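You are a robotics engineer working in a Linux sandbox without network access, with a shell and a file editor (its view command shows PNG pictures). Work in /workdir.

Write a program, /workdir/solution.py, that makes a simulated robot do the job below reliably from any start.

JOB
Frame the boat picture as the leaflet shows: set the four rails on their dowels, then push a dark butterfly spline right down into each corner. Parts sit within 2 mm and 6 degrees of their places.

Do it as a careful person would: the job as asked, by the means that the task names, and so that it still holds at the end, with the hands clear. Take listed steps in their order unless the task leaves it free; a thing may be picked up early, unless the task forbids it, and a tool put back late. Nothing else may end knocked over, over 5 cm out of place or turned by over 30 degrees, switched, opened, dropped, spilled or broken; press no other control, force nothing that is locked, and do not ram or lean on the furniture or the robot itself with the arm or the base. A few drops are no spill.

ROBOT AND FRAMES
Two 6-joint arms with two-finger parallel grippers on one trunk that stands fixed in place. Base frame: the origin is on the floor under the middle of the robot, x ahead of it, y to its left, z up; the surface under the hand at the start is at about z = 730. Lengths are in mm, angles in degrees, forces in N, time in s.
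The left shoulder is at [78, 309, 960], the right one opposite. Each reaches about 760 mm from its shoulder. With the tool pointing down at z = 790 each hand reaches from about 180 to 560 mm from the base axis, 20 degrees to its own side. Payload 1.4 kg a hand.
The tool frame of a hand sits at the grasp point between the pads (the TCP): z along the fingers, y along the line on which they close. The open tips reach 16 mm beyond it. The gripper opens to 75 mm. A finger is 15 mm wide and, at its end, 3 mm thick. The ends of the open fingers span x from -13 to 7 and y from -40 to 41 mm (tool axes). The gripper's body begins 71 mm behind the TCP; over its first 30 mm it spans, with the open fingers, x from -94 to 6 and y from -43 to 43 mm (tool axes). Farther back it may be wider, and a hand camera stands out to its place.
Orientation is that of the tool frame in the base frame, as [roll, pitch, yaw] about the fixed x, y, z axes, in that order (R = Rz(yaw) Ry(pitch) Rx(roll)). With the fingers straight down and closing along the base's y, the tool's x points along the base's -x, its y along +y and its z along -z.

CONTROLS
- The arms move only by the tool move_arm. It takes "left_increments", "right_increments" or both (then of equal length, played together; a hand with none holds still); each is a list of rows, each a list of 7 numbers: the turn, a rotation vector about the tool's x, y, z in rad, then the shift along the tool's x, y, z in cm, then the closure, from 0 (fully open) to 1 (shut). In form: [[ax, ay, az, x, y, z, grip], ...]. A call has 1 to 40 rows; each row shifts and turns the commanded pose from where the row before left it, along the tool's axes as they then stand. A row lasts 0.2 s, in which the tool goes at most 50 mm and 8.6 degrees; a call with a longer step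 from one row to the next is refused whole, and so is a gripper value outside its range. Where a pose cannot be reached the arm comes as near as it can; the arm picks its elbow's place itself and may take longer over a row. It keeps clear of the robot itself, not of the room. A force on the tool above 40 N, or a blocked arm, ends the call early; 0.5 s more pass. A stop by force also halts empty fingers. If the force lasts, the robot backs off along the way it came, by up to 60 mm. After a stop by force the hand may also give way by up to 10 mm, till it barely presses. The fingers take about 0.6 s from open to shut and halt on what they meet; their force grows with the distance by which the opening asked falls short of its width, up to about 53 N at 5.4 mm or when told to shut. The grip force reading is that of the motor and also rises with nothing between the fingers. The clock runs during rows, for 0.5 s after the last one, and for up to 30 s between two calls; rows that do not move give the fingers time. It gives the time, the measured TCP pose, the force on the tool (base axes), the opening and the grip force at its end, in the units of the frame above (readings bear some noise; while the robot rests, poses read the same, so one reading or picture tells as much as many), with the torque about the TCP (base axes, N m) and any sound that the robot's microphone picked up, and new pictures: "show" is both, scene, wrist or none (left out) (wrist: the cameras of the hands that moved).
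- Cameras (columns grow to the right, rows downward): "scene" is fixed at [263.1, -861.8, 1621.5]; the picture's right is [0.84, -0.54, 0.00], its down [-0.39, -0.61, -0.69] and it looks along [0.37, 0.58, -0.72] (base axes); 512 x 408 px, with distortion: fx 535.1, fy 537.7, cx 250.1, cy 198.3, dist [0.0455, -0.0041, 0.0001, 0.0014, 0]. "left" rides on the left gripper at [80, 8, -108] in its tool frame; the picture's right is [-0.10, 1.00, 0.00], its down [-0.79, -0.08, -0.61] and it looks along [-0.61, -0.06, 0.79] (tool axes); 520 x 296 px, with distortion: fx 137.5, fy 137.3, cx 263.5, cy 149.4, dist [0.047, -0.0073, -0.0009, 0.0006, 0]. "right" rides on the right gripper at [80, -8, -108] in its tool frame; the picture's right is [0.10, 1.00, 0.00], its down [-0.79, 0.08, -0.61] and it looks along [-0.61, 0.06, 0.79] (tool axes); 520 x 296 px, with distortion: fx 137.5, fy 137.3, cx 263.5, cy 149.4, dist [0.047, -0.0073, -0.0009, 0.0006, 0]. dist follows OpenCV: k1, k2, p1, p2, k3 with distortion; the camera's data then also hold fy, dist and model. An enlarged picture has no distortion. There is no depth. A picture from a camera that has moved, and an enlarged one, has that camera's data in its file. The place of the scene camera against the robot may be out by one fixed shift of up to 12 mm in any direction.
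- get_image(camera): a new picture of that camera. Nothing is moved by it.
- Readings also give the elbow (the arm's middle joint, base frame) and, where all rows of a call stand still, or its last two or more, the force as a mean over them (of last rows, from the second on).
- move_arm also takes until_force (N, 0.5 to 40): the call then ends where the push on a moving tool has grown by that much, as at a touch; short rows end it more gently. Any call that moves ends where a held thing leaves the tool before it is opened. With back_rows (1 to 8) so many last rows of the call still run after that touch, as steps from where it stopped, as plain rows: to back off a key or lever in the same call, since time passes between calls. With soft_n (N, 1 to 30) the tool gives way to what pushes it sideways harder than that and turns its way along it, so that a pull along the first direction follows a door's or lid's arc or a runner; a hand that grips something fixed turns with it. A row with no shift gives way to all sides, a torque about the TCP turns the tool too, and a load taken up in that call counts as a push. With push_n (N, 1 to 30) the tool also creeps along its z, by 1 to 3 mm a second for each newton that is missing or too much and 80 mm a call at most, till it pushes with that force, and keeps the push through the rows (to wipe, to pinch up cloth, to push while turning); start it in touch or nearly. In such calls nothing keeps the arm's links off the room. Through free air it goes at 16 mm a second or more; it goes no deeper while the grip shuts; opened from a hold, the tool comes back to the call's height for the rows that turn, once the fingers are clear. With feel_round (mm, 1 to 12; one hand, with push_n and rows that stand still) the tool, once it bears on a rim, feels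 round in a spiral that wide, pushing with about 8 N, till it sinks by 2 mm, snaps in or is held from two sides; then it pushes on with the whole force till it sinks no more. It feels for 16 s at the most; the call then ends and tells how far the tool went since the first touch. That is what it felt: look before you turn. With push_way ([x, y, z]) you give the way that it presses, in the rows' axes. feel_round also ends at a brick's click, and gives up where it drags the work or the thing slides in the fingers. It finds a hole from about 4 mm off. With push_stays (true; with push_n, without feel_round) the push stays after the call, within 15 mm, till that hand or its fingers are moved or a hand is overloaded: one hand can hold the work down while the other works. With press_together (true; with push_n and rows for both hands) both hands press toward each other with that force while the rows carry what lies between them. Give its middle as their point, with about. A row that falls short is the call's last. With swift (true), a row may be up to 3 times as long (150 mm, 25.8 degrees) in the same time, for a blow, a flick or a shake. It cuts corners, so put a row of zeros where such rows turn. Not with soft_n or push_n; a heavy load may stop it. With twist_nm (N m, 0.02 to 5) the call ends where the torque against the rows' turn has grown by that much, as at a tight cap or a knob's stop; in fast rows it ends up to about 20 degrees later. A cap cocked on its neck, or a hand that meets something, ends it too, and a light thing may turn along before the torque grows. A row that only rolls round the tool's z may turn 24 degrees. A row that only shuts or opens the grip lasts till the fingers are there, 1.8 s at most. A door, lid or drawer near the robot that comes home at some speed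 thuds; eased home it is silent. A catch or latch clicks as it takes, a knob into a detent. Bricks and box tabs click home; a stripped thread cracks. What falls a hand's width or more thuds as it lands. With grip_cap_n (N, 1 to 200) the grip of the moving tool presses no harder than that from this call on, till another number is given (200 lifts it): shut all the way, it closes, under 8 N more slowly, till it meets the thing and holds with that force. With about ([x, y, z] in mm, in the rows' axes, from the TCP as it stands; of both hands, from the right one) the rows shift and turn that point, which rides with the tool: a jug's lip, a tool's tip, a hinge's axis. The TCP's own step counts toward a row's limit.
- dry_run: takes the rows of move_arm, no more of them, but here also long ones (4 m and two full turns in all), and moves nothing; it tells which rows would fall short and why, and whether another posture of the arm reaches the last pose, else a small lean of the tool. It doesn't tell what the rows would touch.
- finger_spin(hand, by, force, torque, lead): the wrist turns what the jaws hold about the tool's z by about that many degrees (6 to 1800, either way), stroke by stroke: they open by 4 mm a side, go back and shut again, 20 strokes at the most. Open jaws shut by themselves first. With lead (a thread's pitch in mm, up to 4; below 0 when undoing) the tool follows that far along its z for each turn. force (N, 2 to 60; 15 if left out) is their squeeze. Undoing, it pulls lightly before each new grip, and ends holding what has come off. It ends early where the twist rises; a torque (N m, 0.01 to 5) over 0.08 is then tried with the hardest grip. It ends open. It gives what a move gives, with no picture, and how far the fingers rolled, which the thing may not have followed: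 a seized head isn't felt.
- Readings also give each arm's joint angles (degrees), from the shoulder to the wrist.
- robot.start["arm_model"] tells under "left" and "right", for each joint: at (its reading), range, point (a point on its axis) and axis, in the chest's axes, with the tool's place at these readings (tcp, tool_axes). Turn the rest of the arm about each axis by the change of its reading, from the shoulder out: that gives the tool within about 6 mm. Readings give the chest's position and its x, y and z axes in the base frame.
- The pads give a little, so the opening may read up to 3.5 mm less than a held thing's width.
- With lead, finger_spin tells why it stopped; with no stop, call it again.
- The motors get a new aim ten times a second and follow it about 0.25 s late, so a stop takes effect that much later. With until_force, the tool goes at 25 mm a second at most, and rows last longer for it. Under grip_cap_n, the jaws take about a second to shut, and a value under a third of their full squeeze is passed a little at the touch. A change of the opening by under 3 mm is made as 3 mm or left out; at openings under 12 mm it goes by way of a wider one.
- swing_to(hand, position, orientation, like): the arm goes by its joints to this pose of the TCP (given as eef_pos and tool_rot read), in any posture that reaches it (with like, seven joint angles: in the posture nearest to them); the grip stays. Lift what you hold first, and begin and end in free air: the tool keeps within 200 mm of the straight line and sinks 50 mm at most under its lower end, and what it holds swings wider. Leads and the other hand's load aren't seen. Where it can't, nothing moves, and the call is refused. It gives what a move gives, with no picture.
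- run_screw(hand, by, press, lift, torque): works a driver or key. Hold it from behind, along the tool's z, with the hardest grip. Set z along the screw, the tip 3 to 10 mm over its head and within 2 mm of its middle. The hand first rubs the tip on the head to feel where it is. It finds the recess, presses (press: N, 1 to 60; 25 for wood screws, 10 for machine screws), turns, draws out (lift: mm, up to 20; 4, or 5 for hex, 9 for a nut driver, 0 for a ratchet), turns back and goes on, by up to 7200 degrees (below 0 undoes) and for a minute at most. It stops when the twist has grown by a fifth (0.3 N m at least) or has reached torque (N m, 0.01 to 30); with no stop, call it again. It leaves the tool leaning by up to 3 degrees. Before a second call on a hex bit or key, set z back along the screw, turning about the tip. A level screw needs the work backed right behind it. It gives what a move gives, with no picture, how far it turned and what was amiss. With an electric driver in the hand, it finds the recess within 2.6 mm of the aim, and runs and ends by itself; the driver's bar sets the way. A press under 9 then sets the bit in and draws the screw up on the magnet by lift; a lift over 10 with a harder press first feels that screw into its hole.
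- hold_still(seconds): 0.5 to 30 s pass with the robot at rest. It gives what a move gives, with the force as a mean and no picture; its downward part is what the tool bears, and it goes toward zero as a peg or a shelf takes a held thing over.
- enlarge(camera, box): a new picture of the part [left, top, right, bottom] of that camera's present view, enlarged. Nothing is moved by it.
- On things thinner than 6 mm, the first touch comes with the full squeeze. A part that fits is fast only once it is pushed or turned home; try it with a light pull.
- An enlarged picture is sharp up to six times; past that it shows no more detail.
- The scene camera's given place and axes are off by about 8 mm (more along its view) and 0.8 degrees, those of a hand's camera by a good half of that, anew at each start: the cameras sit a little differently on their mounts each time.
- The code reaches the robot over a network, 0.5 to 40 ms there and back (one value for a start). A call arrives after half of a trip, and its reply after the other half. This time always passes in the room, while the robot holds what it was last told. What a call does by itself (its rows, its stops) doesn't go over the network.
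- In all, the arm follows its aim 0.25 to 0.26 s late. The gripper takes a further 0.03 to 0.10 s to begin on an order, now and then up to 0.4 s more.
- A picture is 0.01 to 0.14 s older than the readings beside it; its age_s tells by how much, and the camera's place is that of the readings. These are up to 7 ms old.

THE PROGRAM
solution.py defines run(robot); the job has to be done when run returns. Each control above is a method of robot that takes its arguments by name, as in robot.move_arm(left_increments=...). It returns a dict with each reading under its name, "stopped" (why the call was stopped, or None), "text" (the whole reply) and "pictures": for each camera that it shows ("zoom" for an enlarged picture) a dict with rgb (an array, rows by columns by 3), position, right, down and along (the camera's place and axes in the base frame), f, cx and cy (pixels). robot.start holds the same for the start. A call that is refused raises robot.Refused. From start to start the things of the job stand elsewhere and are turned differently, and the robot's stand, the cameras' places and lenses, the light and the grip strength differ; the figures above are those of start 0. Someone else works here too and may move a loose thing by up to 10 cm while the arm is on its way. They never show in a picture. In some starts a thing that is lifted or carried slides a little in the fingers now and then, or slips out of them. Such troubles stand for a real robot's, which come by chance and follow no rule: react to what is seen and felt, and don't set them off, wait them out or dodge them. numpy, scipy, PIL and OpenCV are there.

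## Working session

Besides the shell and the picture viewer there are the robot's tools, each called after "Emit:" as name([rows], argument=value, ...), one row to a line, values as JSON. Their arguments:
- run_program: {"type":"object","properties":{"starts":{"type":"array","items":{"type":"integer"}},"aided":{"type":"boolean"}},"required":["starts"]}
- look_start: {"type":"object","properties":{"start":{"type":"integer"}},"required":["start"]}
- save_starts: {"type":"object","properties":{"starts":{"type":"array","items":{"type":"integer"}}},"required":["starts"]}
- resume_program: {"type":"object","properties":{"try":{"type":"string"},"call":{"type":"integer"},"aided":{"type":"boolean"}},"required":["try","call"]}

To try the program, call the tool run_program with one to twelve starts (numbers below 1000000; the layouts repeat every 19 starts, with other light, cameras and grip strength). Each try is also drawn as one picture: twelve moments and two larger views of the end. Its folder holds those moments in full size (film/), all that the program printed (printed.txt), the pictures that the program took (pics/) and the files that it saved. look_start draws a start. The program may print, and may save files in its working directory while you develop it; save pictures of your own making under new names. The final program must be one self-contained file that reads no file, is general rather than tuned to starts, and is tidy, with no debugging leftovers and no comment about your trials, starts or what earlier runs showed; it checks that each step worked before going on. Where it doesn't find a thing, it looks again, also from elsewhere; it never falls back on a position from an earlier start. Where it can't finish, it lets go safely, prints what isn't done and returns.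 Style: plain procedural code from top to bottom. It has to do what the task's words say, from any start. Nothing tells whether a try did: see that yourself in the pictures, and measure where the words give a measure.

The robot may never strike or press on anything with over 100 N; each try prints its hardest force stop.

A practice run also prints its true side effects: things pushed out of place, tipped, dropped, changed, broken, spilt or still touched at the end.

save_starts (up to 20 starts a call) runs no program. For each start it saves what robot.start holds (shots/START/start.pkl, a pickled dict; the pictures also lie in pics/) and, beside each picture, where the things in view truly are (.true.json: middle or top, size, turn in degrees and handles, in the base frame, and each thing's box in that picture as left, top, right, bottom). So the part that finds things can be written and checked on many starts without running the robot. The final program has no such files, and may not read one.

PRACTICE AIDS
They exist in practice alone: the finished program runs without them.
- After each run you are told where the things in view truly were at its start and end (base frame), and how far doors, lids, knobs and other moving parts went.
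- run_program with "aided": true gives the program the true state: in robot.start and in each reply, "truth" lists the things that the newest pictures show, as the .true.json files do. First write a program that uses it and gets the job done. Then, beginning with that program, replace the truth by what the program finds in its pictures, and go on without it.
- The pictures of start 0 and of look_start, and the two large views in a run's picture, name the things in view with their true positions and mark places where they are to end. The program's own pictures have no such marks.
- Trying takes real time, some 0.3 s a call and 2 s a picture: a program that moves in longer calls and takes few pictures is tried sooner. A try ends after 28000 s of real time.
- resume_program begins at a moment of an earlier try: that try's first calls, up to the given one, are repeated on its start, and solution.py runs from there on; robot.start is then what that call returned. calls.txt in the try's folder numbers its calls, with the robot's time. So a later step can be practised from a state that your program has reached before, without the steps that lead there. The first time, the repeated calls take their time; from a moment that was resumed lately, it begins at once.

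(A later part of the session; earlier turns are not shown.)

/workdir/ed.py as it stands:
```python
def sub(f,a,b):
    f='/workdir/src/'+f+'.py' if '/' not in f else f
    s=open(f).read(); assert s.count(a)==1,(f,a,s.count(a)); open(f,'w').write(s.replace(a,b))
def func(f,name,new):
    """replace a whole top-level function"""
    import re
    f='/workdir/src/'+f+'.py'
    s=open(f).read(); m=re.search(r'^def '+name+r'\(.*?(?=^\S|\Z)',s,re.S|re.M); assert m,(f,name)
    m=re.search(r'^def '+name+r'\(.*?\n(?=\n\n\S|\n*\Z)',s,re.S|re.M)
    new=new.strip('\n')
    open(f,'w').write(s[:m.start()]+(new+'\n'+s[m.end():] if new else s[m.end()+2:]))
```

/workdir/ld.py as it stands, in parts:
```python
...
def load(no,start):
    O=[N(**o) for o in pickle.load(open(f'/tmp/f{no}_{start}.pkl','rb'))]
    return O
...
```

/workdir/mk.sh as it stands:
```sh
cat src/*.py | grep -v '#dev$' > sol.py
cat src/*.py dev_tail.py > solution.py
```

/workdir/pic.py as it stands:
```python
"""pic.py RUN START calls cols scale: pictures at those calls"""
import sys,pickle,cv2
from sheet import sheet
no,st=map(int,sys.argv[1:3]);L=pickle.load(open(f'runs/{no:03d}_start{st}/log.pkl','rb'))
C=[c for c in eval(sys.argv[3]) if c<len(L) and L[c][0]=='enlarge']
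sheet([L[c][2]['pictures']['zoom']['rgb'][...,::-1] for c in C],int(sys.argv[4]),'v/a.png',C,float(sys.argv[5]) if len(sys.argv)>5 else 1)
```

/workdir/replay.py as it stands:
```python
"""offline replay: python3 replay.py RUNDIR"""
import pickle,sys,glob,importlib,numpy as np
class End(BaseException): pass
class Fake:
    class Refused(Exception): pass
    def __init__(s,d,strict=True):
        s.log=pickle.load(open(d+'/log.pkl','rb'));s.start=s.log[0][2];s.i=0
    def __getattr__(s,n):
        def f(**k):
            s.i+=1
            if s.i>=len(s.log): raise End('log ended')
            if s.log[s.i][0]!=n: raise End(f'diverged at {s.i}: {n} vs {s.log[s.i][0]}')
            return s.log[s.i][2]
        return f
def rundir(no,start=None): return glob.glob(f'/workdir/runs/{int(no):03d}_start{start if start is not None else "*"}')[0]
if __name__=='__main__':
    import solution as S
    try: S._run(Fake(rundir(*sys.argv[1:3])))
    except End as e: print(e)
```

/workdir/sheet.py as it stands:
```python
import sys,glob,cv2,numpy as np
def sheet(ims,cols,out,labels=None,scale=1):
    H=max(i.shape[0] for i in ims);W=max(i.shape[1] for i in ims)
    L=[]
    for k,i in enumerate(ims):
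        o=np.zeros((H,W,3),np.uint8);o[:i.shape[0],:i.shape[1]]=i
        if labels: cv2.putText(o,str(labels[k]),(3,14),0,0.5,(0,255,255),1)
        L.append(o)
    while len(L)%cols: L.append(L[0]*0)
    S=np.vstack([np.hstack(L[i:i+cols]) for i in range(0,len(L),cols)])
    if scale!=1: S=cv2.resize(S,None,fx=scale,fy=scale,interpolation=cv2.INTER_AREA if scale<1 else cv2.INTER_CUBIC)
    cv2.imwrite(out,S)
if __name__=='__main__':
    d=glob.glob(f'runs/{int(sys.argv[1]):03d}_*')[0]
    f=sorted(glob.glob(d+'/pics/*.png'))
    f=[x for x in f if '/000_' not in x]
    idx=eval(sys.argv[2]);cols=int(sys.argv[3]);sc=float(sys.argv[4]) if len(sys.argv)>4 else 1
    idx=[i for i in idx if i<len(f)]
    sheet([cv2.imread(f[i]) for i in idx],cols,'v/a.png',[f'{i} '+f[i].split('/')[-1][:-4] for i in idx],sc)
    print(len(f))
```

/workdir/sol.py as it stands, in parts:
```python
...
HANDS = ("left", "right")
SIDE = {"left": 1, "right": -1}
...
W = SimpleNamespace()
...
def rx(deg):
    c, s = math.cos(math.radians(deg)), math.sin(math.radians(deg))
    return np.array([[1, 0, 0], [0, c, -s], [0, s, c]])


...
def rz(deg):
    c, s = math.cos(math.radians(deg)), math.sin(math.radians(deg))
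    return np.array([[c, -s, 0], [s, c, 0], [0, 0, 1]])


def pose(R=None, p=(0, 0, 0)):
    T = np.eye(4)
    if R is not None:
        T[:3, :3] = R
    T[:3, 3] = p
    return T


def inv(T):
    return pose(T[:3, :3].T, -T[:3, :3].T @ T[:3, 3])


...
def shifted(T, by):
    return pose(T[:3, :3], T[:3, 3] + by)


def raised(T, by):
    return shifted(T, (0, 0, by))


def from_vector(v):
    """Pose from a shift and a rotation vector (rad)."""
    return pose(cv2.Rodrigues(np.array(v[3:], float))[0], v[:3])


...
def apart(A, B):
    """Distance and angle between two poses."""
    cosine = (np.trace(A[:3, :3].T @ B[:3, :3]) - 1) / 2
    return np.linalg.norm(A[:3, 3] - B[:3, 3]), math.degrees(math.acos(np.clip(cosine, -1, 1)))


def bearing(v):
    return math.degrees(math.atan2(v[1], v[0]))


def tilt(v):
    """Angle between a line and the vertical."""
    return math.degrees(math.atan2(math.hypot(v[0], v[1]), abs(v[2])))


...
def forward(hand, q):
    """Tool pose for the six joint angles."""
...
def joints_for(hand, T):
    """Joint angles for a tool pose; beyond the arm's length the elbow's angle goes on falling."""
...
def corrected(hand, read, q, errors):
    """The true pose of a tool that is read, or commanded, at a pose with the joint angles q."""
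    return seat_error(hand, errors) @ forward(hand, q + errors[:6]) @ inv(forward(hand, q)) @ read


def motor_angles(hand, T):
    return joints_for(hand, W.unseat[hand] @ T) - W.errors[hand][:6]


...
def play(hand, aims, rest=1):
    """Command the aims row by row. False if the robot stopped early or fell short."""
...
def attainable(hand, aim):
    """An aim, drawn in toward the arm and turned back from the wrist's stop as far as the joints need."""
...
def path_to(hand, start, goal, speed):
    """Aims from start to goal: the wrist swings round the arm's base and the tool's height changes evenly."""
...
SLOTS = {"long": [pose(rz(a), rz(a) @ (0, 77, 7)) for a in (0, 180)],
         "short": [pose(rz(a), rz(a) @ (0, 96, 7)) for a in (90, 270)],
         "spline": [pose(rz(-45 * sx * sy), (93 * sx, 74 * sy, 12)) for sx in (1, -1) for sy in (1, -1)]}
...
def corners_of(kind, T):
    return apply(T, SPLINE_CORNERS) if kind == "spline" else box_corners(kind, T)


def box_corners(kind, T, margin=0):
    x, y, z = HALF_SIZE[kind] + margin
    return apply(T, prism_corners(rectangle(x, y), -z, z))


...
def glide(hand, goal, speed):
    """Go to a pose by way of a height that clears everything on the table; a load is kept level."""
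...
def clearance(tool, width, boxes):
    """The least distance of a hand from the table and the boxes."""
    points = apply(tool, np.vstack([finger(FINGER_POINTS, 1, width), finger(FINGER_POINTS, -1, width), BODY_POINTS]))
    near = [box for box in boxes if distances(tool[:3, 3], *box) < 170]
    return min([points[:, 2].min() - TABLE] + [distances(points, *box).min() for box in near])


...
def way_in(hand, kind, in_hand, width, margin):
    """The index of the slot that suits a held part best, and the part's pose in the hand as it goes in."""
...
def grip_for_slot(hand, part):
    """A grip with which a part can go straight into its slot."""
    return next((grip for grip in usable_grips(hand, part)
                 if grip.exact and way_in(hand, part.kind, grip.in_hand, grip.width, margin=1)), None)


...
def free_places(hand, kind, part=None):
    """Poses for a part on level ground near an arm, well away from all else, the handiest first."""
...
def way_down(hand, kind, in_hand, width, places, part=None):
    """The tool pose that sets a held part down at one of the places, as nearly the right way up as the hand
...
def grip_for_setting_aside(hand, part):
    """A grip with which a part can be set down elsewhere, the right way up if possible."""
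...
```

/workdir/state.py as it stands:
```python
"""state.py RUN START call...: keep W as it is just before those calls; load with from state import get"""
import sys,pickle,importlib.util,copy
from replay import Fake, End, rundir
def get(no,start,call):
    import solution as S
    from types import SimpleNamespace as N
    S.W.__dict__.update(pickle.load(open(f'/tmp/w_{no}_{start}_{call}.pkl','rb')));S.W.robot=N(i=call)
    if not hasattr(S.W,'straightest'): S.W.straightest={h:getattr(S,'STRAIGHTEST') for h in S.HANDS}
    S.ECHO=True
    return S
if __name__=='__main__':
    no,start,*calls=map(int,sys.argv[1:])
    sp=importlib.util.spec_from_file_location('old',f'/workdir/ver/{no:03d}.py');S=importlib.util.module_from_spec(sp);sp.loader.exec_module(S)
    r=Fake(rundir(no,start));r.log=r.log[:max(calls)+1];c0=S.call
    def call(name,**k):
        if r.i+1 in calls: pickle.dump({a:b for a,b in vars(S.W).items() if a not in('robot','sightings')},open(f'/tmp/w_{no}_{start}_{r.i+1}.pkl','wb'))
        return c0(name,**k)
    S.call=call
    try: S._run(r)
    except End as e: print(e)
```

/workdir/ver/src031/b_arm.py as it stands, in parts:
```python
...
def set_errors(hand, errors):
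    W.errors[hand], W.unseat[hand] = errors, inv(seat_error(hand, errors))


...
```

View /workdir/runs/033_start318/film.png

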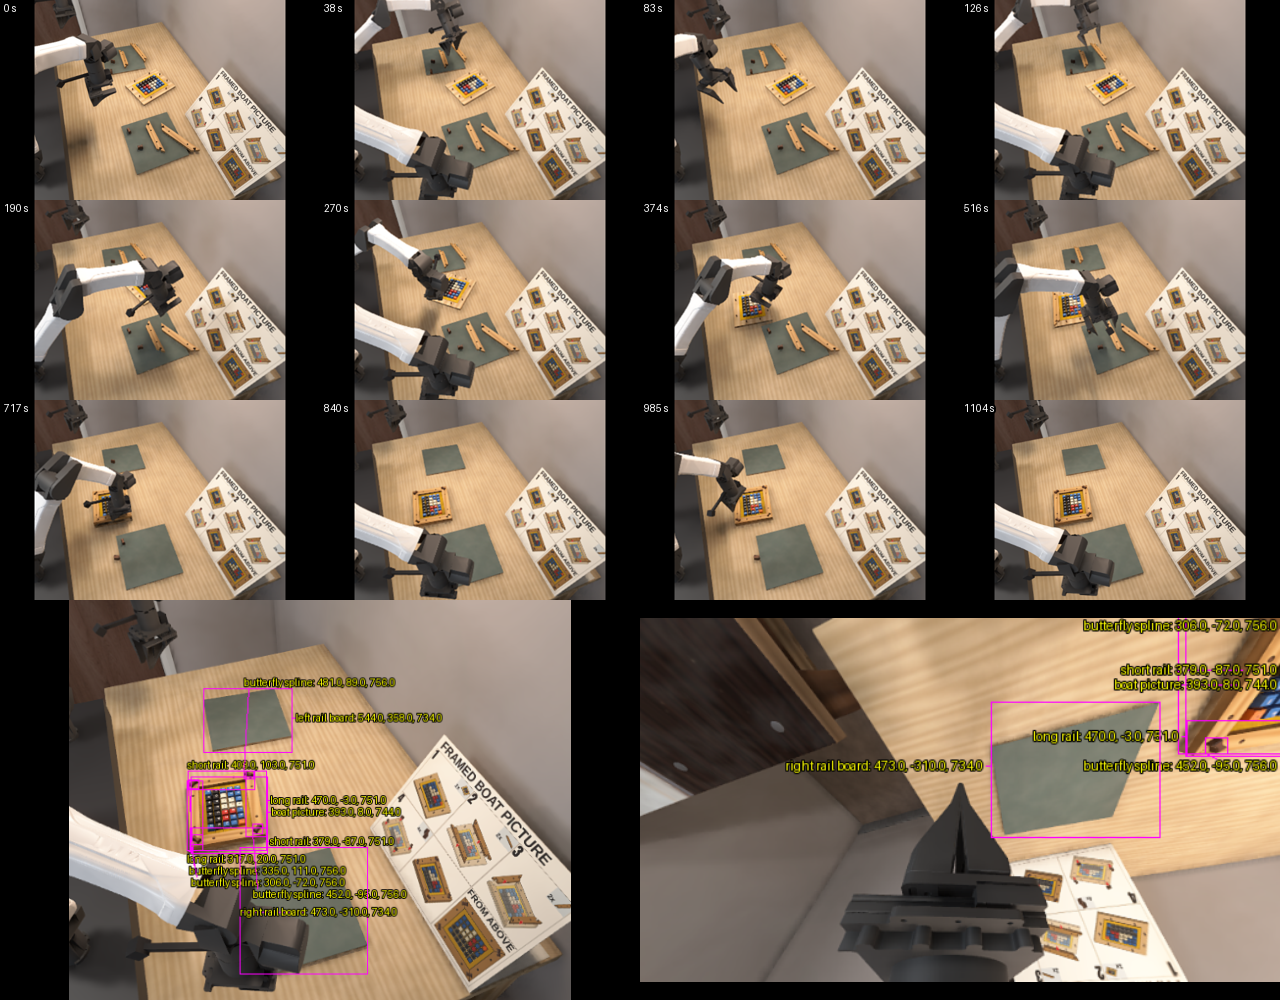

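```bash
cd /workdir && python state.py 33 318 372 && cat > z1.py <<'E'
import pickle,numpy as np
from state import get
S=get(33,318,372);W=S.W
L=pickle.load(open('runs/033_start318/log.pkl','rb'))
for i in range(366,381): print(i,L[i][0],len(L[i][1].get('right_increments',[])),L[i][2].get('t'),L[i][2].get('right_eef_pos'),L[i][2].get('right_tool_rot'),L[i][2].get('right_contact_force'))
A=W.aim['right']
for c in (372,):
  for r in L[c][1]['right_increments']:
    A=A@S.from_vector(np.r_[np.array(r[3:6])*10,r[:3]])
    q=S.joints_for('right',A)
    T=S.corrected('right',A,q,W.errors['right'])
    R=T@W.held.in_hand
    c=S.box_corners('long',R)
    print(T[:3,3],q,'rail',R[:3,3],'yaw',round(S.bearing(R[:,0])),'tilt',round(S.tilt(R[:3,2])),'low',c[c[:,2].argmin()])
print([(p.kind,p.T[:3,3]) for p in W.parts],[b[:3,3] for b in W.boards])
E
python z1.py; python pic.py 33 318 "range(356,392)" 5 0.7
```

```text
log ended
366 move_arm 2 538.9 [626.7, -293.2, 759.4] [178.9, -24.0, -59.9] [-3.6, -0.5, 2.3]
367 move_arm 2 539.8 [626.8, -291.8, 758.5] [178.9, -24.0, -59.8] [-10.6, -2.9, 2.6]
368 move_arm 3 541.1 [627.2, -291.6, 758.4] [178.9, -24.0, -59.8] [-8.9, -2.3, 3.2]
369 move_arm 8 543.3 [626.3, -292.0, 803.3] [178.2, -23.8, -59.5] [-1.4, -0.7, -1.5]
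370 enlarge 0 None None None None
371 enlarge 0 None None None None
372 move_arm 40 552.2 [354.7, -416.4, 796.3] [-178.2, -26.2, 92.4] [1.4, -2.8, 2.1]
373 enlarge 0 None None None None
374 enlarge 0 None None None None
375 enlarge 0 None None None None
376 move_arm 9 555.7 [259.0, -374.6, 802.0] [-177.4, -35.9, 93.4] [0.4, 0.9, 1.5]
377 enlarge 0 None None None None
378 enlarge 0 None None None None
379 enlarge 0 None None None None
380 move_arm 3 557.7 [258.9, -374.8, 801.1] [-177.5, -36.1, 93.6] [-1.9, 3.4, 1.1]
[ 626.1 -294.2  810. ] [  11.1   69.7   41.7   61.9   23.3 -110.6] rail [ 626.5 -295.2  797.3] yaw -60 tilt 1 low [ 584.7 -193.1  789.2]
[ 604.9 -301.7  800.2] [  11.    71.1   40.8   66.8   23.5 -104.3] rail [ 604.6 -302.7  787.4] yaw -66 tilt 3 low [ 660.7 -397.6  778.4]
[ 583.4 -308.7  790.4] [ 10.8  72.6  39.8  71.4  23.6 -98. ] rail [ 582.4 -309.8  777.7] yaw -72 tilt 6 low [ 627.9 -410.   767.4]
[ 561.8 -315.1  780.6] [ 10.6  74.5  38.8  75.8  23.8 -91.7] rail [ 560.  -316.3  768. ] yaw -78 tilt 9 low [ 594.5 -420.9  758. ]
[ 540.3 -320.8  770.8] [ 10.5  76.7  37.6  80.   23.9 -85.5] rail [ 537.9 -322.1  758.3] yaw -84 tilt 12 low [ 539.1 -212.1  747.1]
[ 519.2 -325.8  761. ] [ 10.3  79.4  36.1  84.1  24.1 -79.2] rail [ 516.1 -327.4  748.7] yaw -90 tilt 14 low [ 527.7 -218.5  733.1]
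[ 497.6 -331.8  759.6] [  9.7  77.5  41.5  84.2  23.3 -74.6] rail [ 494.1 -333.3  747.4] yaw -95 tilt 16 low [ 514.3 -226.   729.4]
[ 476.1 -337.   758.1] [  9.1  76.1  46.   84.5  22.5 -70. ] rail [ 472.2 -338.5  746.1] yaw -99 tilt 18 low [ 500.8 -233.7  725.1]
[ 454.9 -341.5  756.7] [  8.4  75.2  49.9  85.1  21.8 -65.5] rail [ 450.5 -342.9  744.8] yaw -104 tilt 20 low [ 487.  -241.4  720.2]
[ 434.  -345.1  755.3] [  7.8  74.6  53.5  85.7  21.  -60.9] rail [ 429.1 -346.5  743.6] yaw -108 tilt 21 low [ 473.  -249.2  714.7]
[ 413.5 -348.1  753.9] [  7.2  74.3  56.6  86.3  20.2 -56.3] rail [ 408.2 -349.4  742.4] yaw -113 tilt 23 low [ 458.8 -257.   708.8]
[ 393.4 -350.2  752.5] [  6.6  74.3  59.5  86.9  19.5 -51.8] rail [ 387.7 -351.6  741.2] yaw -117 tilt 25 low [ 444.3 -264.8  702.5]
[ 377.8 -352.5  755. ] [  5.4  73.3  62.3  86.9  18.  -47.1] rail [ 371.8 -353.7  743.8] yaw -123 tilt 26 low [ 436.4 -274.   702.4]
[ 362.4 -353.9  757.6] [  4.2  72.4  65.   86.9  16.5 -42.5] rail [ 356.4 -354.9  746.4] yaw -129 tilt 26 low [ 428.1 -283.1  702.2]
[ 347.6 -354.3  760.1] [  3.   71.6  67.6  86.9  15.  -37.8] rail [ 341.4 -355.1  749. ] yaw -135 tilt 26 low [ 419.2 -292.2  701.8]
[ 333.3 -353.9  762.6] [  1.8  70.9  70.1  86.9  13.5 -33.2] rail [ 326.9 -354.5  751.6] yaw -141 tilt 27 low [ 409.8 -301.1  701.4]
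[ 319.6 -352.7  765.2] [  0.6  70.3  72.4  87.   12.  -28.5] rail [ 313.  -353.1  754.2] yaw -147 tilt 28 low [ 399.8 -309.8  701. ]
[ 319.3 -352.3  768. ] [ -1.   69.5  72.2  86.9  10.3 -24.5] rail [ 313.  -352.5  756.9] yaw -153 tilt 26 low [ 405.  -319.4  705.2]
[ 319.6 -351.9  770.9] [ -2.5  68.7  72.1  86.9   8.6 -20.4] rail [ 313.6 -351.8  759.6] yaw -160 tilt 24 low [ 409.7 -329.4  709.6]
[ 320.6 -351.4  773.8] [ -4.1  68.   71.8  86.9   6.9 -16.3] rail [ 314.9 -351.1  762.4] yaw -166 tilt 23 low [ 413.8 -339.7  714.1]
[ 322.2 -350.9  776.7] [ -5.7  67.3  71.6  86.9   5.2 -12.3] rail [ 316.8 -350.4  765.1] yaw -172 tilt 21 low [ 417.2 -350.3  718.8]
[ 324.5 -350.5  779.6] [-7.2 66.6 71.3 86.9  3.5 -8.2] rail [ 319.3 -349.9  767.9] yaw -179 tilt 20 low [ 420.1 -361.   723.7]
[ 340.4 -354.   785.6] [-9.  65.4 68.6 86.8  1.8 -4.5] rail [ 336.1 -353.3  773.6] yaw 175 tilt 16 low [ 438.  -375.9  736.7]
[ 357.4 -358.8  791.6] [-10.9  64.6  65.6  86.8   0.1  -0.7] rail [ 354.  -358.   779.3] yaw 169 tilt 12 low [ 455.2 -391.8  750. ]
[ 375.3 -364.9  797.7] [-12.7  64.1  62.1  86.8  -1.6   3. ] rail [ 372.8 -364.2  785.2] yaw 163 tilt 8 low [ 471.6 -408.8  763.3]
[ 394.  -372.5  803.8] [-14.5  64.1  58.1  86.8  -3.2   6.8] rail [ 392.3 -371.8  791.2] yaw 157 tilt 4 low [ 487.1 -426.8  776.4]
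[ 413.2 -381.6  810. ] [-16.3  64.5  53.7  86.9  -4.9  10.6] rail [ 412.3 -381.   797.3] yaw 151 tilt 1 low [ 501.6 -445.7  789.2]
[ 409.6 -386.5  810. ] [-18.4  62.6  57.2  84.7  -6.4  14.2] rail [ 408.9 -385.9  797.3] yaw 145 tilt 1 low [ 491.  -459.6  789.6]
[ 406.3 -391.5  810. ] [-20.4  60.9  60.6  82.5  -7.9  17.9] rail [ 405.7 -390.8  797.2] yaw 139 tilt 1 low [ 479.7 -472.7  789.8]
[ 403.3 -396.6  810. ] [-22.4  59.2  63.7  80.4  -9.3  21.6] rail [ 402.7 -395.8  797.2] yaw 133 tilt 1 low [ 468.  -484.9  789.8]
[ 400.5 -401.8  810. ] [-24.4  57.7  66.7  78.4 -10.8  25.2] rail [ 400.1 -400.9  797.2] yaw 128 tilt 1 low [ 455.7 -496.2  789.6]
[ 398.  -407.1  810. ] [-26.4  56.3  69.5  76.4 -12.3  28.9] rail [ 397.6 -406.2  797.3] yaw 122 tilt 1 low [ 443.1 -506.6  789.2]
[ 389.9 -411.2  810. ] [-28.5  53.1  75.4  72.7 -13.4  32.7] rail [ 389.6 -410.3  797.2] yaw 116 tilt 1 low [ 424.5 -515.   789.8]
[ 382.1 -415.2  810. ] [-30.7  50.2  80.8  69.1 -14.5  36.5] rail [ 381.9 -414.3  797.2] yaw 110 tilt 1 low [ 331.8 -315.9  790. ]
[ 374.5 -418.9  810. ] [-32.8  47.4  85.9  65.7 -15.6  40.3] rail [ 374.4 -418.   797.2] yaw 104 tilt 1 low [ 334.8 -315.   789.8]
[ 367.2 -422.5  810. ] [-34.9  44.8  90.7  62.5 -16.7  44.1] rail [ 367.1 -421.6  797.2] yaw 98 tilt 1 low [ 338.3 -315.1  789.9]
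[ 360.  -425.9  810. ] [-37.   42.3  95.2  59.3 -17.8  47.9] rail [ 360.  -425.   797.2] yaw 92 tilt 1 low [ 349.9 -534.9  790.1]
[ 360.  -425.9  791.9] [-37.   44.6  95.9  56.3 -17.8  47.9] rail [ 360.  -425.   779.1] yaw 92 tilt 1 low [ 349.9 -534.9  772. ]
[ 360.  -425.9  791.9] [-37.   44.6  95.9  56.3 -17.8  47.9] rail [ 360.  -425.   779.1] yaw 92 tilt 1 low [ 349.9 -534.9  772. ]
[ 360.  -425.9  791.9] [-37.   44.6  95.9  56.3 -17.8  47.9] rail [ 360.  -425.   779.1] yaw 92 tilt 1 low [ 349.9 -534.9  772. ]
[('spline', array([ 424.7, -181.5,  751.6])), ('spline', array([ 447.4, -277.6,  751.7])), ('spline', array([473.3, 339.9, 752.4])), ('short', array([545.8, 350.1, 746.1])), ('short', array([ 526.3, -247.2,  744.5])), ('spline', array([443.2, 251.7, 752. ]))] [array([542. , 360. , 734.5]), array([ 520. , -258. ,  734.5])]
```

View /workdir/v/a.png

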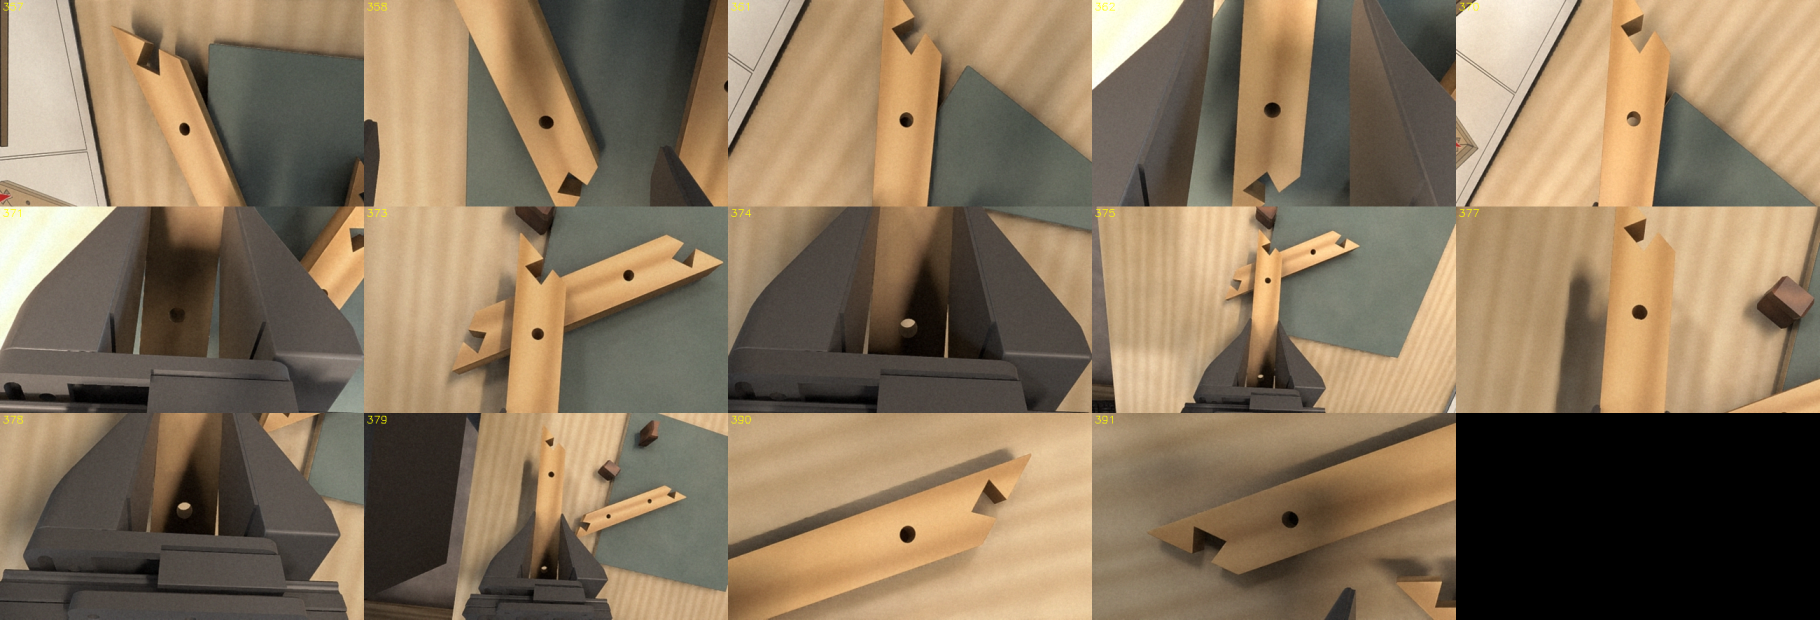

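```bash
cd /workdir && grep -n "def move" -A 12 src/b_arm.py; grep -n "def attainable" -A 32 src/b_arm.py; grep -n "def glide" -A 18 src/e_look.py; nproc; cat > z2.py <<'E'
"""Monte-Carlo audit of carries: make the cases"""
import pickle,numpy as np,sys
from types import SimpleNamespace as N
from multiprocessing import Pool
from state import get
S=get(33,318,372);W=S.W;S.ECHO=False
def case(seed):
    r=np.random.default_rng(seed);hand=S.HANDS[seed%2];s=S.SIDE[hand]
    for h in S.HANDS: S.set_errors(h,r.normal(size=11)*[0.5,0.6,0.6,2,2,2.5,4,4,2,0.4,0.4])
    kind=r.choice(['long','long','short','spline'])
    W.picture=S.pose(S.rz(r.uniform(0,360)),(r.uniform(365,395),r.uniform(-10,45),743))
    W.boards=[S.pose(S.rz(r.uniform(-15,15)),(r.uniform(500,590),k*r.uniform(240,400),734.5)) for k in (1,-1)]
    W.seated=set();W.held=None
    R=S.rz(r.uniform(0,360) if r.random()<.5 else r.choice([90,-90])+r.normal()*25)
    if r.random()<.2: R=R@S.rx(r.choice([90,-90,20,-20]))
    T=S.pose(R,(r.uniform(520,690) if r.random()<.7 else r.uniform(260,520),s*r.uniform(150,450),739))
    T=S.raised(T,739-S.corners_of(kind,T)[:,2].min())
    part=N(kind=kind,T=T,score=1,attempts=int(r.choice([1,1,1,6])));W.parts=[part]
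    g=S.grip_for_slot(hand,part)
    if g:
        i,ih=S.way_in(hand,kind,g.in_hand,g.width,0);goal=S.raised(W.picture@S.SLOTS[kind][i],S.HOVER)@S.inv(ih);what='slot'
    else:
        g=S.grip_for_setting_aside(hand,part)
        if not g: return None
        W.parts=[]
        way=S.way_down(hand,kind,g.in_hand,g.width,S.free_places(hand,kind))
        if not way: return None
        goal=S.raised(way[0],S.HOVER);what='aside'
    return N(seed=seed,hand=hand,kind=kind,errors=dict(W.errors),start=T@g.hold,goal=goal,in_hand=g.in_hand,what=what)
if __name__=='__main__':
    with Pool() as p: C=[c for c in p.map(case,range(1500),10) if c]
    pickle.dump(C,open('/tmp/carries.pkl','wb'));print(len(C))
E
time OMP_NUM_THREADS=1 OPENBLAS_NUM_THREADS=1 python z2.py
```

```text
166:def move(hand, *goals, speed=30, rest=1):
167-    """Take the tool through the goals, at so many mm a row."""
168-    aims = [W.aim[hand]]
169-    for goal in goals:
170-        q = motor_angles(hand, goal)
171-        q[2] = max(q[2], 20)
172-        aims += path_to(hand, aims[-1], forward(hand, q), speed)
173-    return play(hand, aims[1:], rest)
174-
175-
176-def nudge(hand, goal):
177-    """Shift the aim toward what the tool still lacks to a goal nearby. The last few mm count
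178-    half, because the joints make up part of them by themselves."""
134:def attainable(hand, aim):
135-    """An aim, drawn in toward the arm and turned back from the wrist's stop as far as the joints need."""
136-    inward = -rz(joints_for(hand, aim)[0])[:, 0]
137-    for shift in np.arange(0, 90, 0.5):
138-        q = joints_for(hand, shifted(aim, shift * inward))
139-        if q[2] > W.straightest[hand] - 0.01 and q[3] < 87:
140-            return forward(hand, np.r_[q[:5], np.clip(q[5], -116.5, 116.5)])
141-    return aim
142-
143-
144-def path_to(hand, start, goal, speed):
145-    """Aims from start to goal: the wrist swings round the arm's base and the tool's height changes evenly."""
146-    goal = attainable(hand, goal)
147-    q0, q1 = joints_for(hand, start), joints_for(hand, goal)
148-    base = arm_base(hand)
149-    r0, r1 = (np.linalg.norm((apply(T, -FLANGE_TO_TCP) - base)[:2]) for T in (start, goal))
150-    count = max(1, math.ceil(apart(start, goal)[0] / speed))
151-    while True:
152-        aims = []
153-        for s in np.arange(1, count) / count:
154-            q = q0 + s * (q1 - q0)
155-            R = forward(hand, q)[:3, :3]
156-            p = base + rz(q[0])[:, 0] * (r0 + s * (r1 - r0)) + R @ FLANGE_TO_TCP
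157-            aims.append(attainable(hand, pose(R, (p[0], p[1], start[2, 3] + s * (goal[2, 3] - start[2, 3])))))
158-        aims.append(goal)
159-        steps = [apart(a, b) for a, b in zip([start] + aims, aims)]
160-        excess = max(max(d / 45, angle / min(8, speed / 4 + 1)) for d, angle in steps)
161-        if excess <= 1 or count > 150:
162-            return aims
163-        count = math.ceil(count * excess)
164-
165-
166-def move(hand, *goals, speed=30, rest=1):
22:def glide(hand, goal, speed):
23-    """Go to a pose by way of a height that clears everything on the table; a load is kept level."""
24-    start, goals = aimed_pose(hand), []
25-    if np.linalg.norm((goal - start)[:2, 3]) > 12 or apart(start, goal)[1] > 8:
26-        first, last = (raised(T, max(TRAVEL_HEIGHT - T[2, 3], 0)) for T in (start, goal))
27-        goals = [first, last]
28-        if W.held and W.held.kind in RAILS:
29-            swing = (motor_angles(hand, last) - motor_angles(hand, first)) @ (1, 0, 0, 0, 0, -1)
30-            swing += (bearing(last[:, 1]) - bearing(first[:, 1]) - swing + 180) % 360 - 180
31-            count = int(abs(swing) / 30) + 1
32-            goals[1:1] = [pose(rz(s * swing) @ first[:3, :3], ((1 - s) * first + s * last)[:3, 3])
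33-                          for s in np.arange(1, count) / count]
34-    return move(hand, *goals, goal, speed=speed, rest=2)
35-
36-
37-def stow(hand):
38-    if apart(aimed_pose(hand), rest_pose(hand))[0] > 30:
39-        glide(hand, rest_pose(hand), 40)
40-
2
1347
real	3m15.094s
user	6m25.543s
sys	0m0.171s
```

```bash
cd /workdir && cat > z3.py <<'E'
"""Monte-Carlo audit of carries: check the paths"""
import pickle,numpy as np,sys
from types import SimpleNamespace as N
from multiprocessing import Pool
from state import get
S=get(33,318,372);W=S.W;S.ECHO=False
def audit(c,show=False):
    for h in S.HANDS: S.set_errors(h,c.errors[h])
    h=c.hand;W.held=N(hand=h,kind=c.kind,in_hand=c.in_hand)
    W.aim[h]=S.attainable(h,S.shifted(S.forward(h,S.motor_angles(h,c.start)),(0,0,52)))
    got=[];S.play=lambda hand,aims,rest=1:got.extend(aims) or True
    a0=W.aim[h];S.glide(h,c.goal,25)
    T=[S.corrected(h,a,S.joints_for(h,a),W.errors[h]) for a in got]
    C=[S.box_corners(c.kind,t@c.in_hand) for t in T]
    mid=[k for k,t in enumerate(T) if np.linalg.norm((t-c.start)[:2,3])>15 and np.linalg.norm((t-c.goal)[:2,3])>15]
    low=min([C[k][:,2].min() for k in mid] or [999])
    stand=min(S.clearance(t,28,[S.STAND]) for t in T)
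    steps=np.array([S.apart(a,b) for a,b in zip([a0]+got,got)])
    if show:
        for t,a,k in zip(T,got,C): print(t[:3,3],S.joints_for(h,a),round(k[:,2].min()),round(k[:,0].min()))
    return c.seed,low,stand,steps[:,0].max(),steps[:,1].max(),len(got),min(k[:,0].min() for k in C),S.apart(T[-1],c.goal)[0],max(-t[1,3]*S.SIDE[h] for t in T)
if __name__=='__main__':
    C=pickle.load(open('/tmp/carries.pkl','rb'))
    if len(sys.argv)>1:
        c=[c for c in C if c.seed==int(sys.argv[1])][0];print(c.kind,c.what,audit(c,True));sys.exit()
    with Pool() as p: R=np.array(p.map(audit,C,10))
    for kind in S.KINDS:
      for what in ('slot','aside'):
        r=R[[c.kind==kind and c.what==what for c in C]]
        print(kind,what,len(r),'low<770',(r[:,1]<770).sum(),'<750',(r[:,1]<750).sum(),'min',r[:,1].min().round(),'stand<0',(r[:,2]<0).sum(),r[:,2].min().round(),'jump',((r[:,3]>50)|(r[:,4]>8.6)).sum(),'rows',r[:,5].max(),'minx',r[:,6].min().round(),'end off',r[:,7].max().round(),'across',r[:,8].max().round())
    print('lowest',R[R[:,1].argsort()[:8],:2]);print('stand',R[R[:,2].argsort()[:5]][:,[0,2]]);print('rows',R[R[:,5].argsort()[-5:]][:,[0,5]])
E
time OMP_NUM_THREADS=1 OPENBLAS_NUM_THREADS=1 python z3.py
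```

```text
long slot 443 low<770 1 <750 1 min 730.0 stand<0 1 -0.0 jump 0 rows 47.0 minx 156.0 end off 0.0 across 124.0
long aside 199 low<770 23 <750 5 min 681.0 stand<0 1 -16.0 jump 0 rows 44.0 minx 174.0 end off 0.0 across -151.0
short slot 230 low<770 4 <750 4 min 704.0 stand<0 1 -19.0 jump 0 rows 42.0 minx 182.0 end off 0.0 across 126.0
short aside 105 low<770 11 <750 3 min 714.0 stand<0 0 5.0 jump 0 rows 43.0 minx 192.0 end off 0.0 across -151.0
spline slot 301 low<770 0 <750 0 min 782.0 stand<0 1 -16.0 jump 0 rows 36.0 minx 245.0 end off 0.0 across 133.0
spline aside 69 low<770 0 <750 0 min 778.0 stand<0 0 10.0 jump 0 rows 26.0 minx 264.0 end off 0.0 across -155.0
lowest [[1286.   680.9]
 [1387.   703.7]
 [  59.   714.4]
 [1453.   719.8]
 [ 296.   722.1]
 [ 242.   722.4]
 [ 223.   722.7]
 [ 556.   729. ]]
stand [[ 888.   -19.2]
 [1286.   -16.2]
 [ 910.   -15.8]
 [1005.    -0. ]
 [ 881.     1.3]]
rows [[ 223.   42.]
 [1061.   43.]
 [  98.   44.]
 [1369.   47.]
 [1401.   47.]]
real	0m4.941s
user	0m8.990s
sys	0m0.124s
```

```bash
cd /workdir && cat > e20.py <<'E'
from ed import *
func('b_arm','move','''
def aim_for(hand, goal):
    """What to command for a true pose. One beyond the arm's length is drawn in, at the same height and lean."""
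    inward = -rz(motor_angles(hand, goal)[0])[:, 0]
    for shift in range(0, 300, 2):
        q = motor_angles(hand, shifted(goal, shift * inward))
        if q[2] > 20:
            break
    return forward(hand, q)


def move(hand, *goals, speed=30, rest=1):
    """Take the tool through the goals, at so many mm a row."""
    aims = [W.aim[hand]]
    for goal in goals:
        aims += path_to(hand, aims[-1], aim_for(hand, goal), speed)
    return play(hand, aims[1:], rest)
''')
E
python e20.py && sh mk.sh && OMP_NUM_THREADS=1 OPENBLAS_NUM_THREADS=1 python z3.py
```

```text
long slot 443 low<770 0 <750 0 min 775.0 stand<0 1 -0.0 jump 0 rows 47.0 minx 156.0 end off 0.0 across 124.0
long aside 199 low<770 18 <750 0 min 764.0 stand<0 0 9.0 jump 0 rows 44.0 minx 179.0 end off 0.0 across -151.0
short slot 230 low<770 0 <750 0 min 778.0 stand<0 1 -19.0 jump 0 rows 42.0 minx 182.0 end off 0.0 across 126.0
short aside 105 low<770 8 <750 0 min 762.0 stand<0 0 12.0 jump 0 rows 43.0 minx 192.0 end off 0.0 across -151.0
spline slot 301 low<770 0 <750 0 min 782.0 stand<0 1 -16.0 jump 0 rows 36.0 minx 245.0 end off 0.0 across 133.0
spline aside 69 low<770 0 <750 0 min 778.0 stand<0 0 10.0 jump 0 rows 26.0 minx 264.0 end off 0.0 across -155.0
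lowest [[  28.   762.2]
 [ 131.   764.4]
 [ 196.   765.6]
 [ 111.   766.2]
 [1083.   766.6]
 [ 772.   766.8]
 [1045.   767.3]
 [ 733.   767.4]]
stand [[ 888.   -19.2]
 [ 910.   -15.8]
 [1005.    -0. ]
 [ 881.     1.3]
 [ 590.     2.2]]
rows [[ 874.   42.]
 [1061.   43.]
 [  98.   44.]
 [1369.   47.]
 [1401.   47.]]
```

```bash
cd /workdir && export OMP_NUM_THREADS=1; python z3.py 28; python z3.py 888; python z3.py 910; python z3.py 131 | tail -32
```

```text
[653.6 344.8 822. ] [  12.5   68.3   38.8   58.6   11.  -112.3] 790 624
[630.6 359.1 821.1] [  14.3   65.7   43.1   60.9   10.4 -109.9] 784 601
[607.  371.9 820.3] [  16.1   63.3   46.8   63.3    9.7 -107.5] 779 578
[582.8 383.4 819.5] [  17.8   61.3   50.4   65.7    9.1 -105.1] 775 553
[558.3 393.4 818.7] [  19.6   59.4   53.7   68.     8.5 -102.7] 771 527
[533.4 402.1 817.9] [  21.3   57.8   57.    70.3    7.9 -100.3] 767 501
[508.4 409.4 817.1] [ 23.1  56.3  60.1  72.4   7.2 -97.9] 765 476
[483.5 415.3 816.3] [ 24.9  55.   63.3  74.4   6.6 -95.5] 763 450
[458.6 419.9 815.5] [ 26.6  53.9  66.4  76.2   6.  -93.1] 762 424
[433.9 423.3 814.7] [ 28.4  52.9  69.5  77.9   5.3 -90.7] 762 399
[409.6 425.5 813.9] [ 30.2  52.1  72.6  79.4   4.7 -88.3] 763 374
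[385.8 426.5 813.1] [ 31.9  51.6  75.6  80.7   4.1 -85.9] 765 350
[362.6 426.5 812.3] [ 33.7  51.2  78.6  81.9   3.5 -83.5] 768 326
[340.  425.5 811.6] [ 35.4  51.1  81.5  83.    2.8 -81.1] 772 303
[318.1 423.7 810.8] [ 37.2  51.2  84.3  83.9   2.2 -78.7] 776 281
[297.1 421.1 810. ] [ 39.   51.5  87.1  84.7   1.6 -76.3] 782 259
[297.1 421.1 800.3] [ 39.   52.8  87.2  83.3   1.6 -76.3] 772 259
short aside (28, 762.2420264289635, 47.94770905347457, 27.078108775117183, 3.9327664823312096, 17, 259.2211932075811, 1.7053025658242404e-13, -344.8305855736962)
[273.3 340.  811.6] [   8.9    2.6  141.4   37.8  -17.7 -107. ] 791 219
[274.3 329.3 811.6] [   6.2    2.1  141.9   36.7  -17.9 -103. ] 791 230
[274.7 318.8 811.5] [  3.4   1.7 142.4  35.5 -18.1 -99. ] 791 240
[274.6 308.5 811.5] [  0.7   1.2 142.9  34.4 -18.3 -95. ] 791 251
[274.  298.4 811.4] [ -2.    0.8 143.4  33.3 -18.5 -91. ] 791 259
[274.8 287.8 811.4] [ -4.7   0.7 143.5  32.2 -18.4 -87. ] 791 250
[275.2 277.4 811.3] [ -7.4   0.7 143.6  31.  -18.3 -82.9] 791 241
[275.1 267.  811.3] [-10.1   0.7 143.7  29.9 -18.2 -78.8] 791 232
[274.6 256.8 811.2] [-12.7   0.7 143.8  28.7 -18.1 -74.8] 791 223
[275.3 246.4 811.2] [-15.2   1.1 143.5  27.6 -17.7 -70.5] 791 216
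[275.6 235.9 811.1] [-17.6   1.5 143.1  26.5 -17.2 -66.2] 791 210
[275.6 225.6 811.1] [-20.1   1.9 142.8  25.3 -16.8 -62. ] 791 204
[275.2 215.3 811. ] [-22.5   2.3 142.5  24.2 -16.4 -57.7] 791 198
[275.7 204.9 811. ] [-24.6   3.  141.8  23.2 -15.6 -53.2] 790 194
[276.  194.5 810.9] [-26.8   3.8 141.1  22.3 -14.8 -48.7] 790 192
[276.  184.1 810.9] [-28.9   4.5 140.4  21.3 -14.  -44.2] 790 190
[275.9 173.7 810.8] [-31.    5.3 139.7  20.4 -13.2 -39.7] 790 189
[276.2 163.5 810.8] [-32.8   6.3 138.6  19.8 -12.1 -35. ] 790 190
[276.5 153.2 810.7] [-34.6   7.4 137.4  19.2 -11.  -30.2] 790 190
[276.6 142.7 810.7] [-36.3   8.4 136.3  18.6  -9.8 -25.5] 790 190
[276.5 132.1 810.6] [-38.1   9.4 135.2  18.1  -8.7 -20.8] 790 190
[276.8 122.1 810.6] [-39.6  10.7 133.6  18.1  -7.3 -15.8] 790 192
[277.  111.9 810.5] [-41.   12.  132.1  18.1  -5.9 -10.9] 790 195
[277.2 101.3 810.5] [-42.5  13.3 130.5  18.2  -4.6  -5.9] 790 199
[277.2  90.5 810.4] [-43.9  14.5 128.9  18.3  -3.2  -1. ] 790 204
[277.5  80.7 810.4] [-45.2  16.  126.9  19.   -1.7   4.2] 790 210
[277.8  70.5 810.3] [-46.4  17.5 124.9  19.8  -0.3   9.3] 790 217
[277.9  59.9 810.3] [-47.6  18.9 122.9  20.7   1.2  14.5] 790 225
[277.8  48.9 810.2] [-48.8  20.4 120.8  21.6   2.6  19.7] 790 233
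[278.3  39.2 810.2] [-49.8  22.  118.3  23.2   3.9  25.2] 789 243
[278.6  29.1 810.1] [-50.8  23.7 115.7  24.8   5.3  30.6] 789 252
[278.7  18.4 810. ] [-51.8  25.4 113.1  26.6   6.6  36.1] 789 262
[278.5   7.3 810. ] [-52.8  27.1 110.5  28.3   7.9  41.5] 790 257
[278.5   7.3 805.3] [-52.8  27.7 110.9  27.4   7.9  41.5] 785 257
short slot (888, 789.2841104802682, -19.155101361354525, 11.359842827628576, 6.626651162254474, 34, 188.9124057739052, 4.69079305204873e-13, -7.303449678178273)
[606.2 221.2 821.3] [-14.3  64.7  45.2  65.5  -3.6 110.9] 790 592
[592.  194.5 820.8] [-17.9  62.1  50.7  63.   -4.9 109.6] 789 577
[576.6 169.2 820.4] [-21.4  59.8  55.5  60.9  -6.2 108.2] 789 562
[560.1 145.2 820. ] [-24.9  57.7  59.8  59.   -7.4 106.9] 789 546
[542.6 122.7 819.5] [-28.5  55.8  63.8  57.3  -8.7 105.6] 788 528
[524.3 101.6 819.1] [-32.   54.1  67.5  55.7 -10.  104.2] 788 510
[505.1  82.  818.7] [-35.5  52.4  70.9  54.2 -11.3 102.9] 788 492
[485.3  63.9 818.2] [-39.1  50.9  74.3  52.7 -12.6 101.5] 788 472
[465.   47.3 817.8] [-42.6  49.5  77.4  51.3 -13.9 100.2] 787 452
[444.2  32.2 817.4] [-46.2  48.1  80.5  50.  -15.2  98.9] 787 432
[423.1  18.6 816.9] [-49.7  46.9  83.4  48.7 -16.5  97.5] 787 412
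[401.7   6.5 816.5] [-53.2  45.7  86.2  47.4 -17.8  96.2] 786 391
[380.2  -4.2 816. ] [-56.8  44.5  88.9  46.2 -19.1  94.9] 786 370
[358.6 -13.5 815.6] [-60.3  43.4  91.6  45.  -20.4  93.5] 786 350
[337.  -21.4 815.2] [-63.8  42.4  94.2  43.7 -21.6  92.2] 786 329
[315.5 -27.9 814.7] [-67.4  41.4  96.7  42.6 -22.9  90.8] 785 309
[294.3 -33.1 814.3] [-70.9  40.5  99.1  41.4 -24.2  89.5] 785 288
[273.2 -37.1 813.9] [-74.5  39.6 101.6  40.2 -25.5  88.2] 785 268
[273.2 -37.1 813.9] [-74.5  39.6 101.6  40.2 -25.5  88.2] 785 268
spline slot (910, 785.1548349848259, -15.78446049902891, 29.93349783637312, 2.7031093210698534, 19, 268.2954813027808, 1.7876893743688704e-13, 37.06222791078351)
[ 616.  -278.7  823.2] [ -2.1  64.6  44.4  47.4 -28.7 -56.1] 791 562
[ 595.  -299.8  822.3] [ -4.3  62.6  47.5  50.8 -28.6 -59.1] 785 541
[ 573.1 -319.1  821.4] [ -6.4  61.   50.3  54.2 -28.5 -62. ] 779 518
[ 550.7 -336.7  820.5] [ -8.6  59.5  53.   57.5 -28.5 -65. ] 775 495
[ 527.7 -352.5  819.6] [-10.8  58.2  55.7  60.7 -28.4 -68. ] 771 472
[ 504.5 -366.6  818.7] [-13.   57.   58.3  63.7 -28.3 -70.9] 768 448
[ 481.1 -379.   817.8] [-15.2  56.   60.9  66.7 -28.2 -73.9] 766 425
[ 457.6 -389.7  816.9] [-17.3  55.2  63.5  69.4 -28.1 -76.9] 765 401
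[ 434.3 -398.7  816. ] [-19.5  54.5  66.1  72.1 -28.  -79.8] 764 378
[ 411.2 -406.2  815.1] [-21.7  54.   68.7  74.5 -27.9 -82.8] 765 354
[ 388.5 -412.   814.2] [-23.9  53.6  71.3  76.8 -27.8 -85.8] 767 332
[ 366.3 -416.4  813.2] [-26.   53.4  73.8  79.  -27.7 -88.7] 769 309
[ 344.7 -419.4  812.2] [-28.2  53.4  76.4  81.  -27.6 -91.7] 772 287
[ 323.8 -421.2  811.1] [-30.4  53.6  78.9  82.8 -27.5 -94.7] 776 266
[ 303.7 -421.7  810. ] [-32.6  53.9  81.4  84.5 -27.4 -97.6] 781 245
[ 303.7 -421.7  801.2] [-32.6  55.   81.6  83.3 -27.4 -97.6] 772 245
long aside (131, 764.3826249727617, 48.04995277915475, 29.82501942753924, 3.5135653329730117, 16, 244.68161568746535, 2.898457019905882e-13, -278.7473477343662)
```

```bash
cd /workdir && grep -l STOPPED runs/*/notes.txt | tail -30; grep -h STOPPED runs/0[2-3]*/notes.txt | cut -c1-220 | tail -20; ls runs/*/log.pkl | wc -l; du -sh runs; df -h . | tail -1; grep -n "STAND" src/*.py | cut -c1-170
```

```text
runs/012_start0/notes.txt
runs/012_start3/notes.txt
runs/013_start0/notes.txt
runs/014_start11/notes.txt
runs/015_start35/notes.txt
runs/015_start39/notes.txt
runs/015_start45/notes.txt
runs/017_start37/notes.txt
runs/017_start39/notes.txt
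runs/018_start68/notes.txt
runs/022_start25/notes.txt
runs/022_start33/notes.txt
runs/023_start86/notes.txt
runs/023_start91/notes.txt
runs/024_start108/notes.txt
runs/029_start174/notes.txt
runs/029_start231/notes.txt
168 STOPPED stopped in row 6 (left hand): the held thing left the tool; the commanded pose is now the measured one
494 STOPPED stopped in row 11 (right hand): the held thing left the tool; the commanded pose is now the measured one
197 STOPPED stopped in row 1 (left hand): the held thing left the tool; the commanded pose is now the measured one
234 STOPPED stopped in row 8 (left hand): the held thing left the tool; the commanded pose is now the measured one
171 STOPPED stopped in row 24 (left hand): the held thing left the tool; the commanded pose is now the measured one
259 STOPPED stopped in row 7 (right hand): the held thing left the tool; the commanded pose is now the measured one
368 STOPPED stopped in row 6 (left hand): the held thing left the tool; the commanded pose is now the measured one
495 STOPPED stopped in row 6 (left hand): the held thing left the tool; the commanded pose is now the measured one
92
23G	runs
/dev/vda        252G   25G   57G  31% /
src/e_look.py:4:STAND_FRONT = 175        # the hands stay ahead of the robot's own stand
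src/e_look.py:56:        if (T[2, 3] > TABLE + 70 and STAND_FRONT + 80 < T[0, 3] < FAR_LIMIT
src/f_find.py:156:    return (point[0] > STAND_FRONT + 30 and beyond_base(nearer_hand(point), point) < 610
src/g_plan.py:11:STAND = (pose(None, (STAND_FRONT - 100, 0, TABLE + 130)), (100, 700, 42))
src/g_plan.py:18:    boxes = [STAND, (W.picture, (*MAT, MAT_TOP)), (raised(W.picture, -10), (*BASE, 10)),
src/g_plan.py:160:        on_table = (share_on(W.surface, footprint(kind, T, 40)) > 0.9 and rim[:, 0].min() > STAND_FRONT + 40
src/g_plan.py:240:            worst = np.maximum(worst, np.maximum(far, STAND_FRONT + 100 - x).max(1))
src/h_do.py:33:        while np.linalg.norm(pull) > 10 and (clearance(shifted(goal, pull), plan.width, [STAND]) < 0
src/h_do.py:244:        if within_reach(hand, tool, 4) and clearance(tool, 0, [STAND]) > 0:
```

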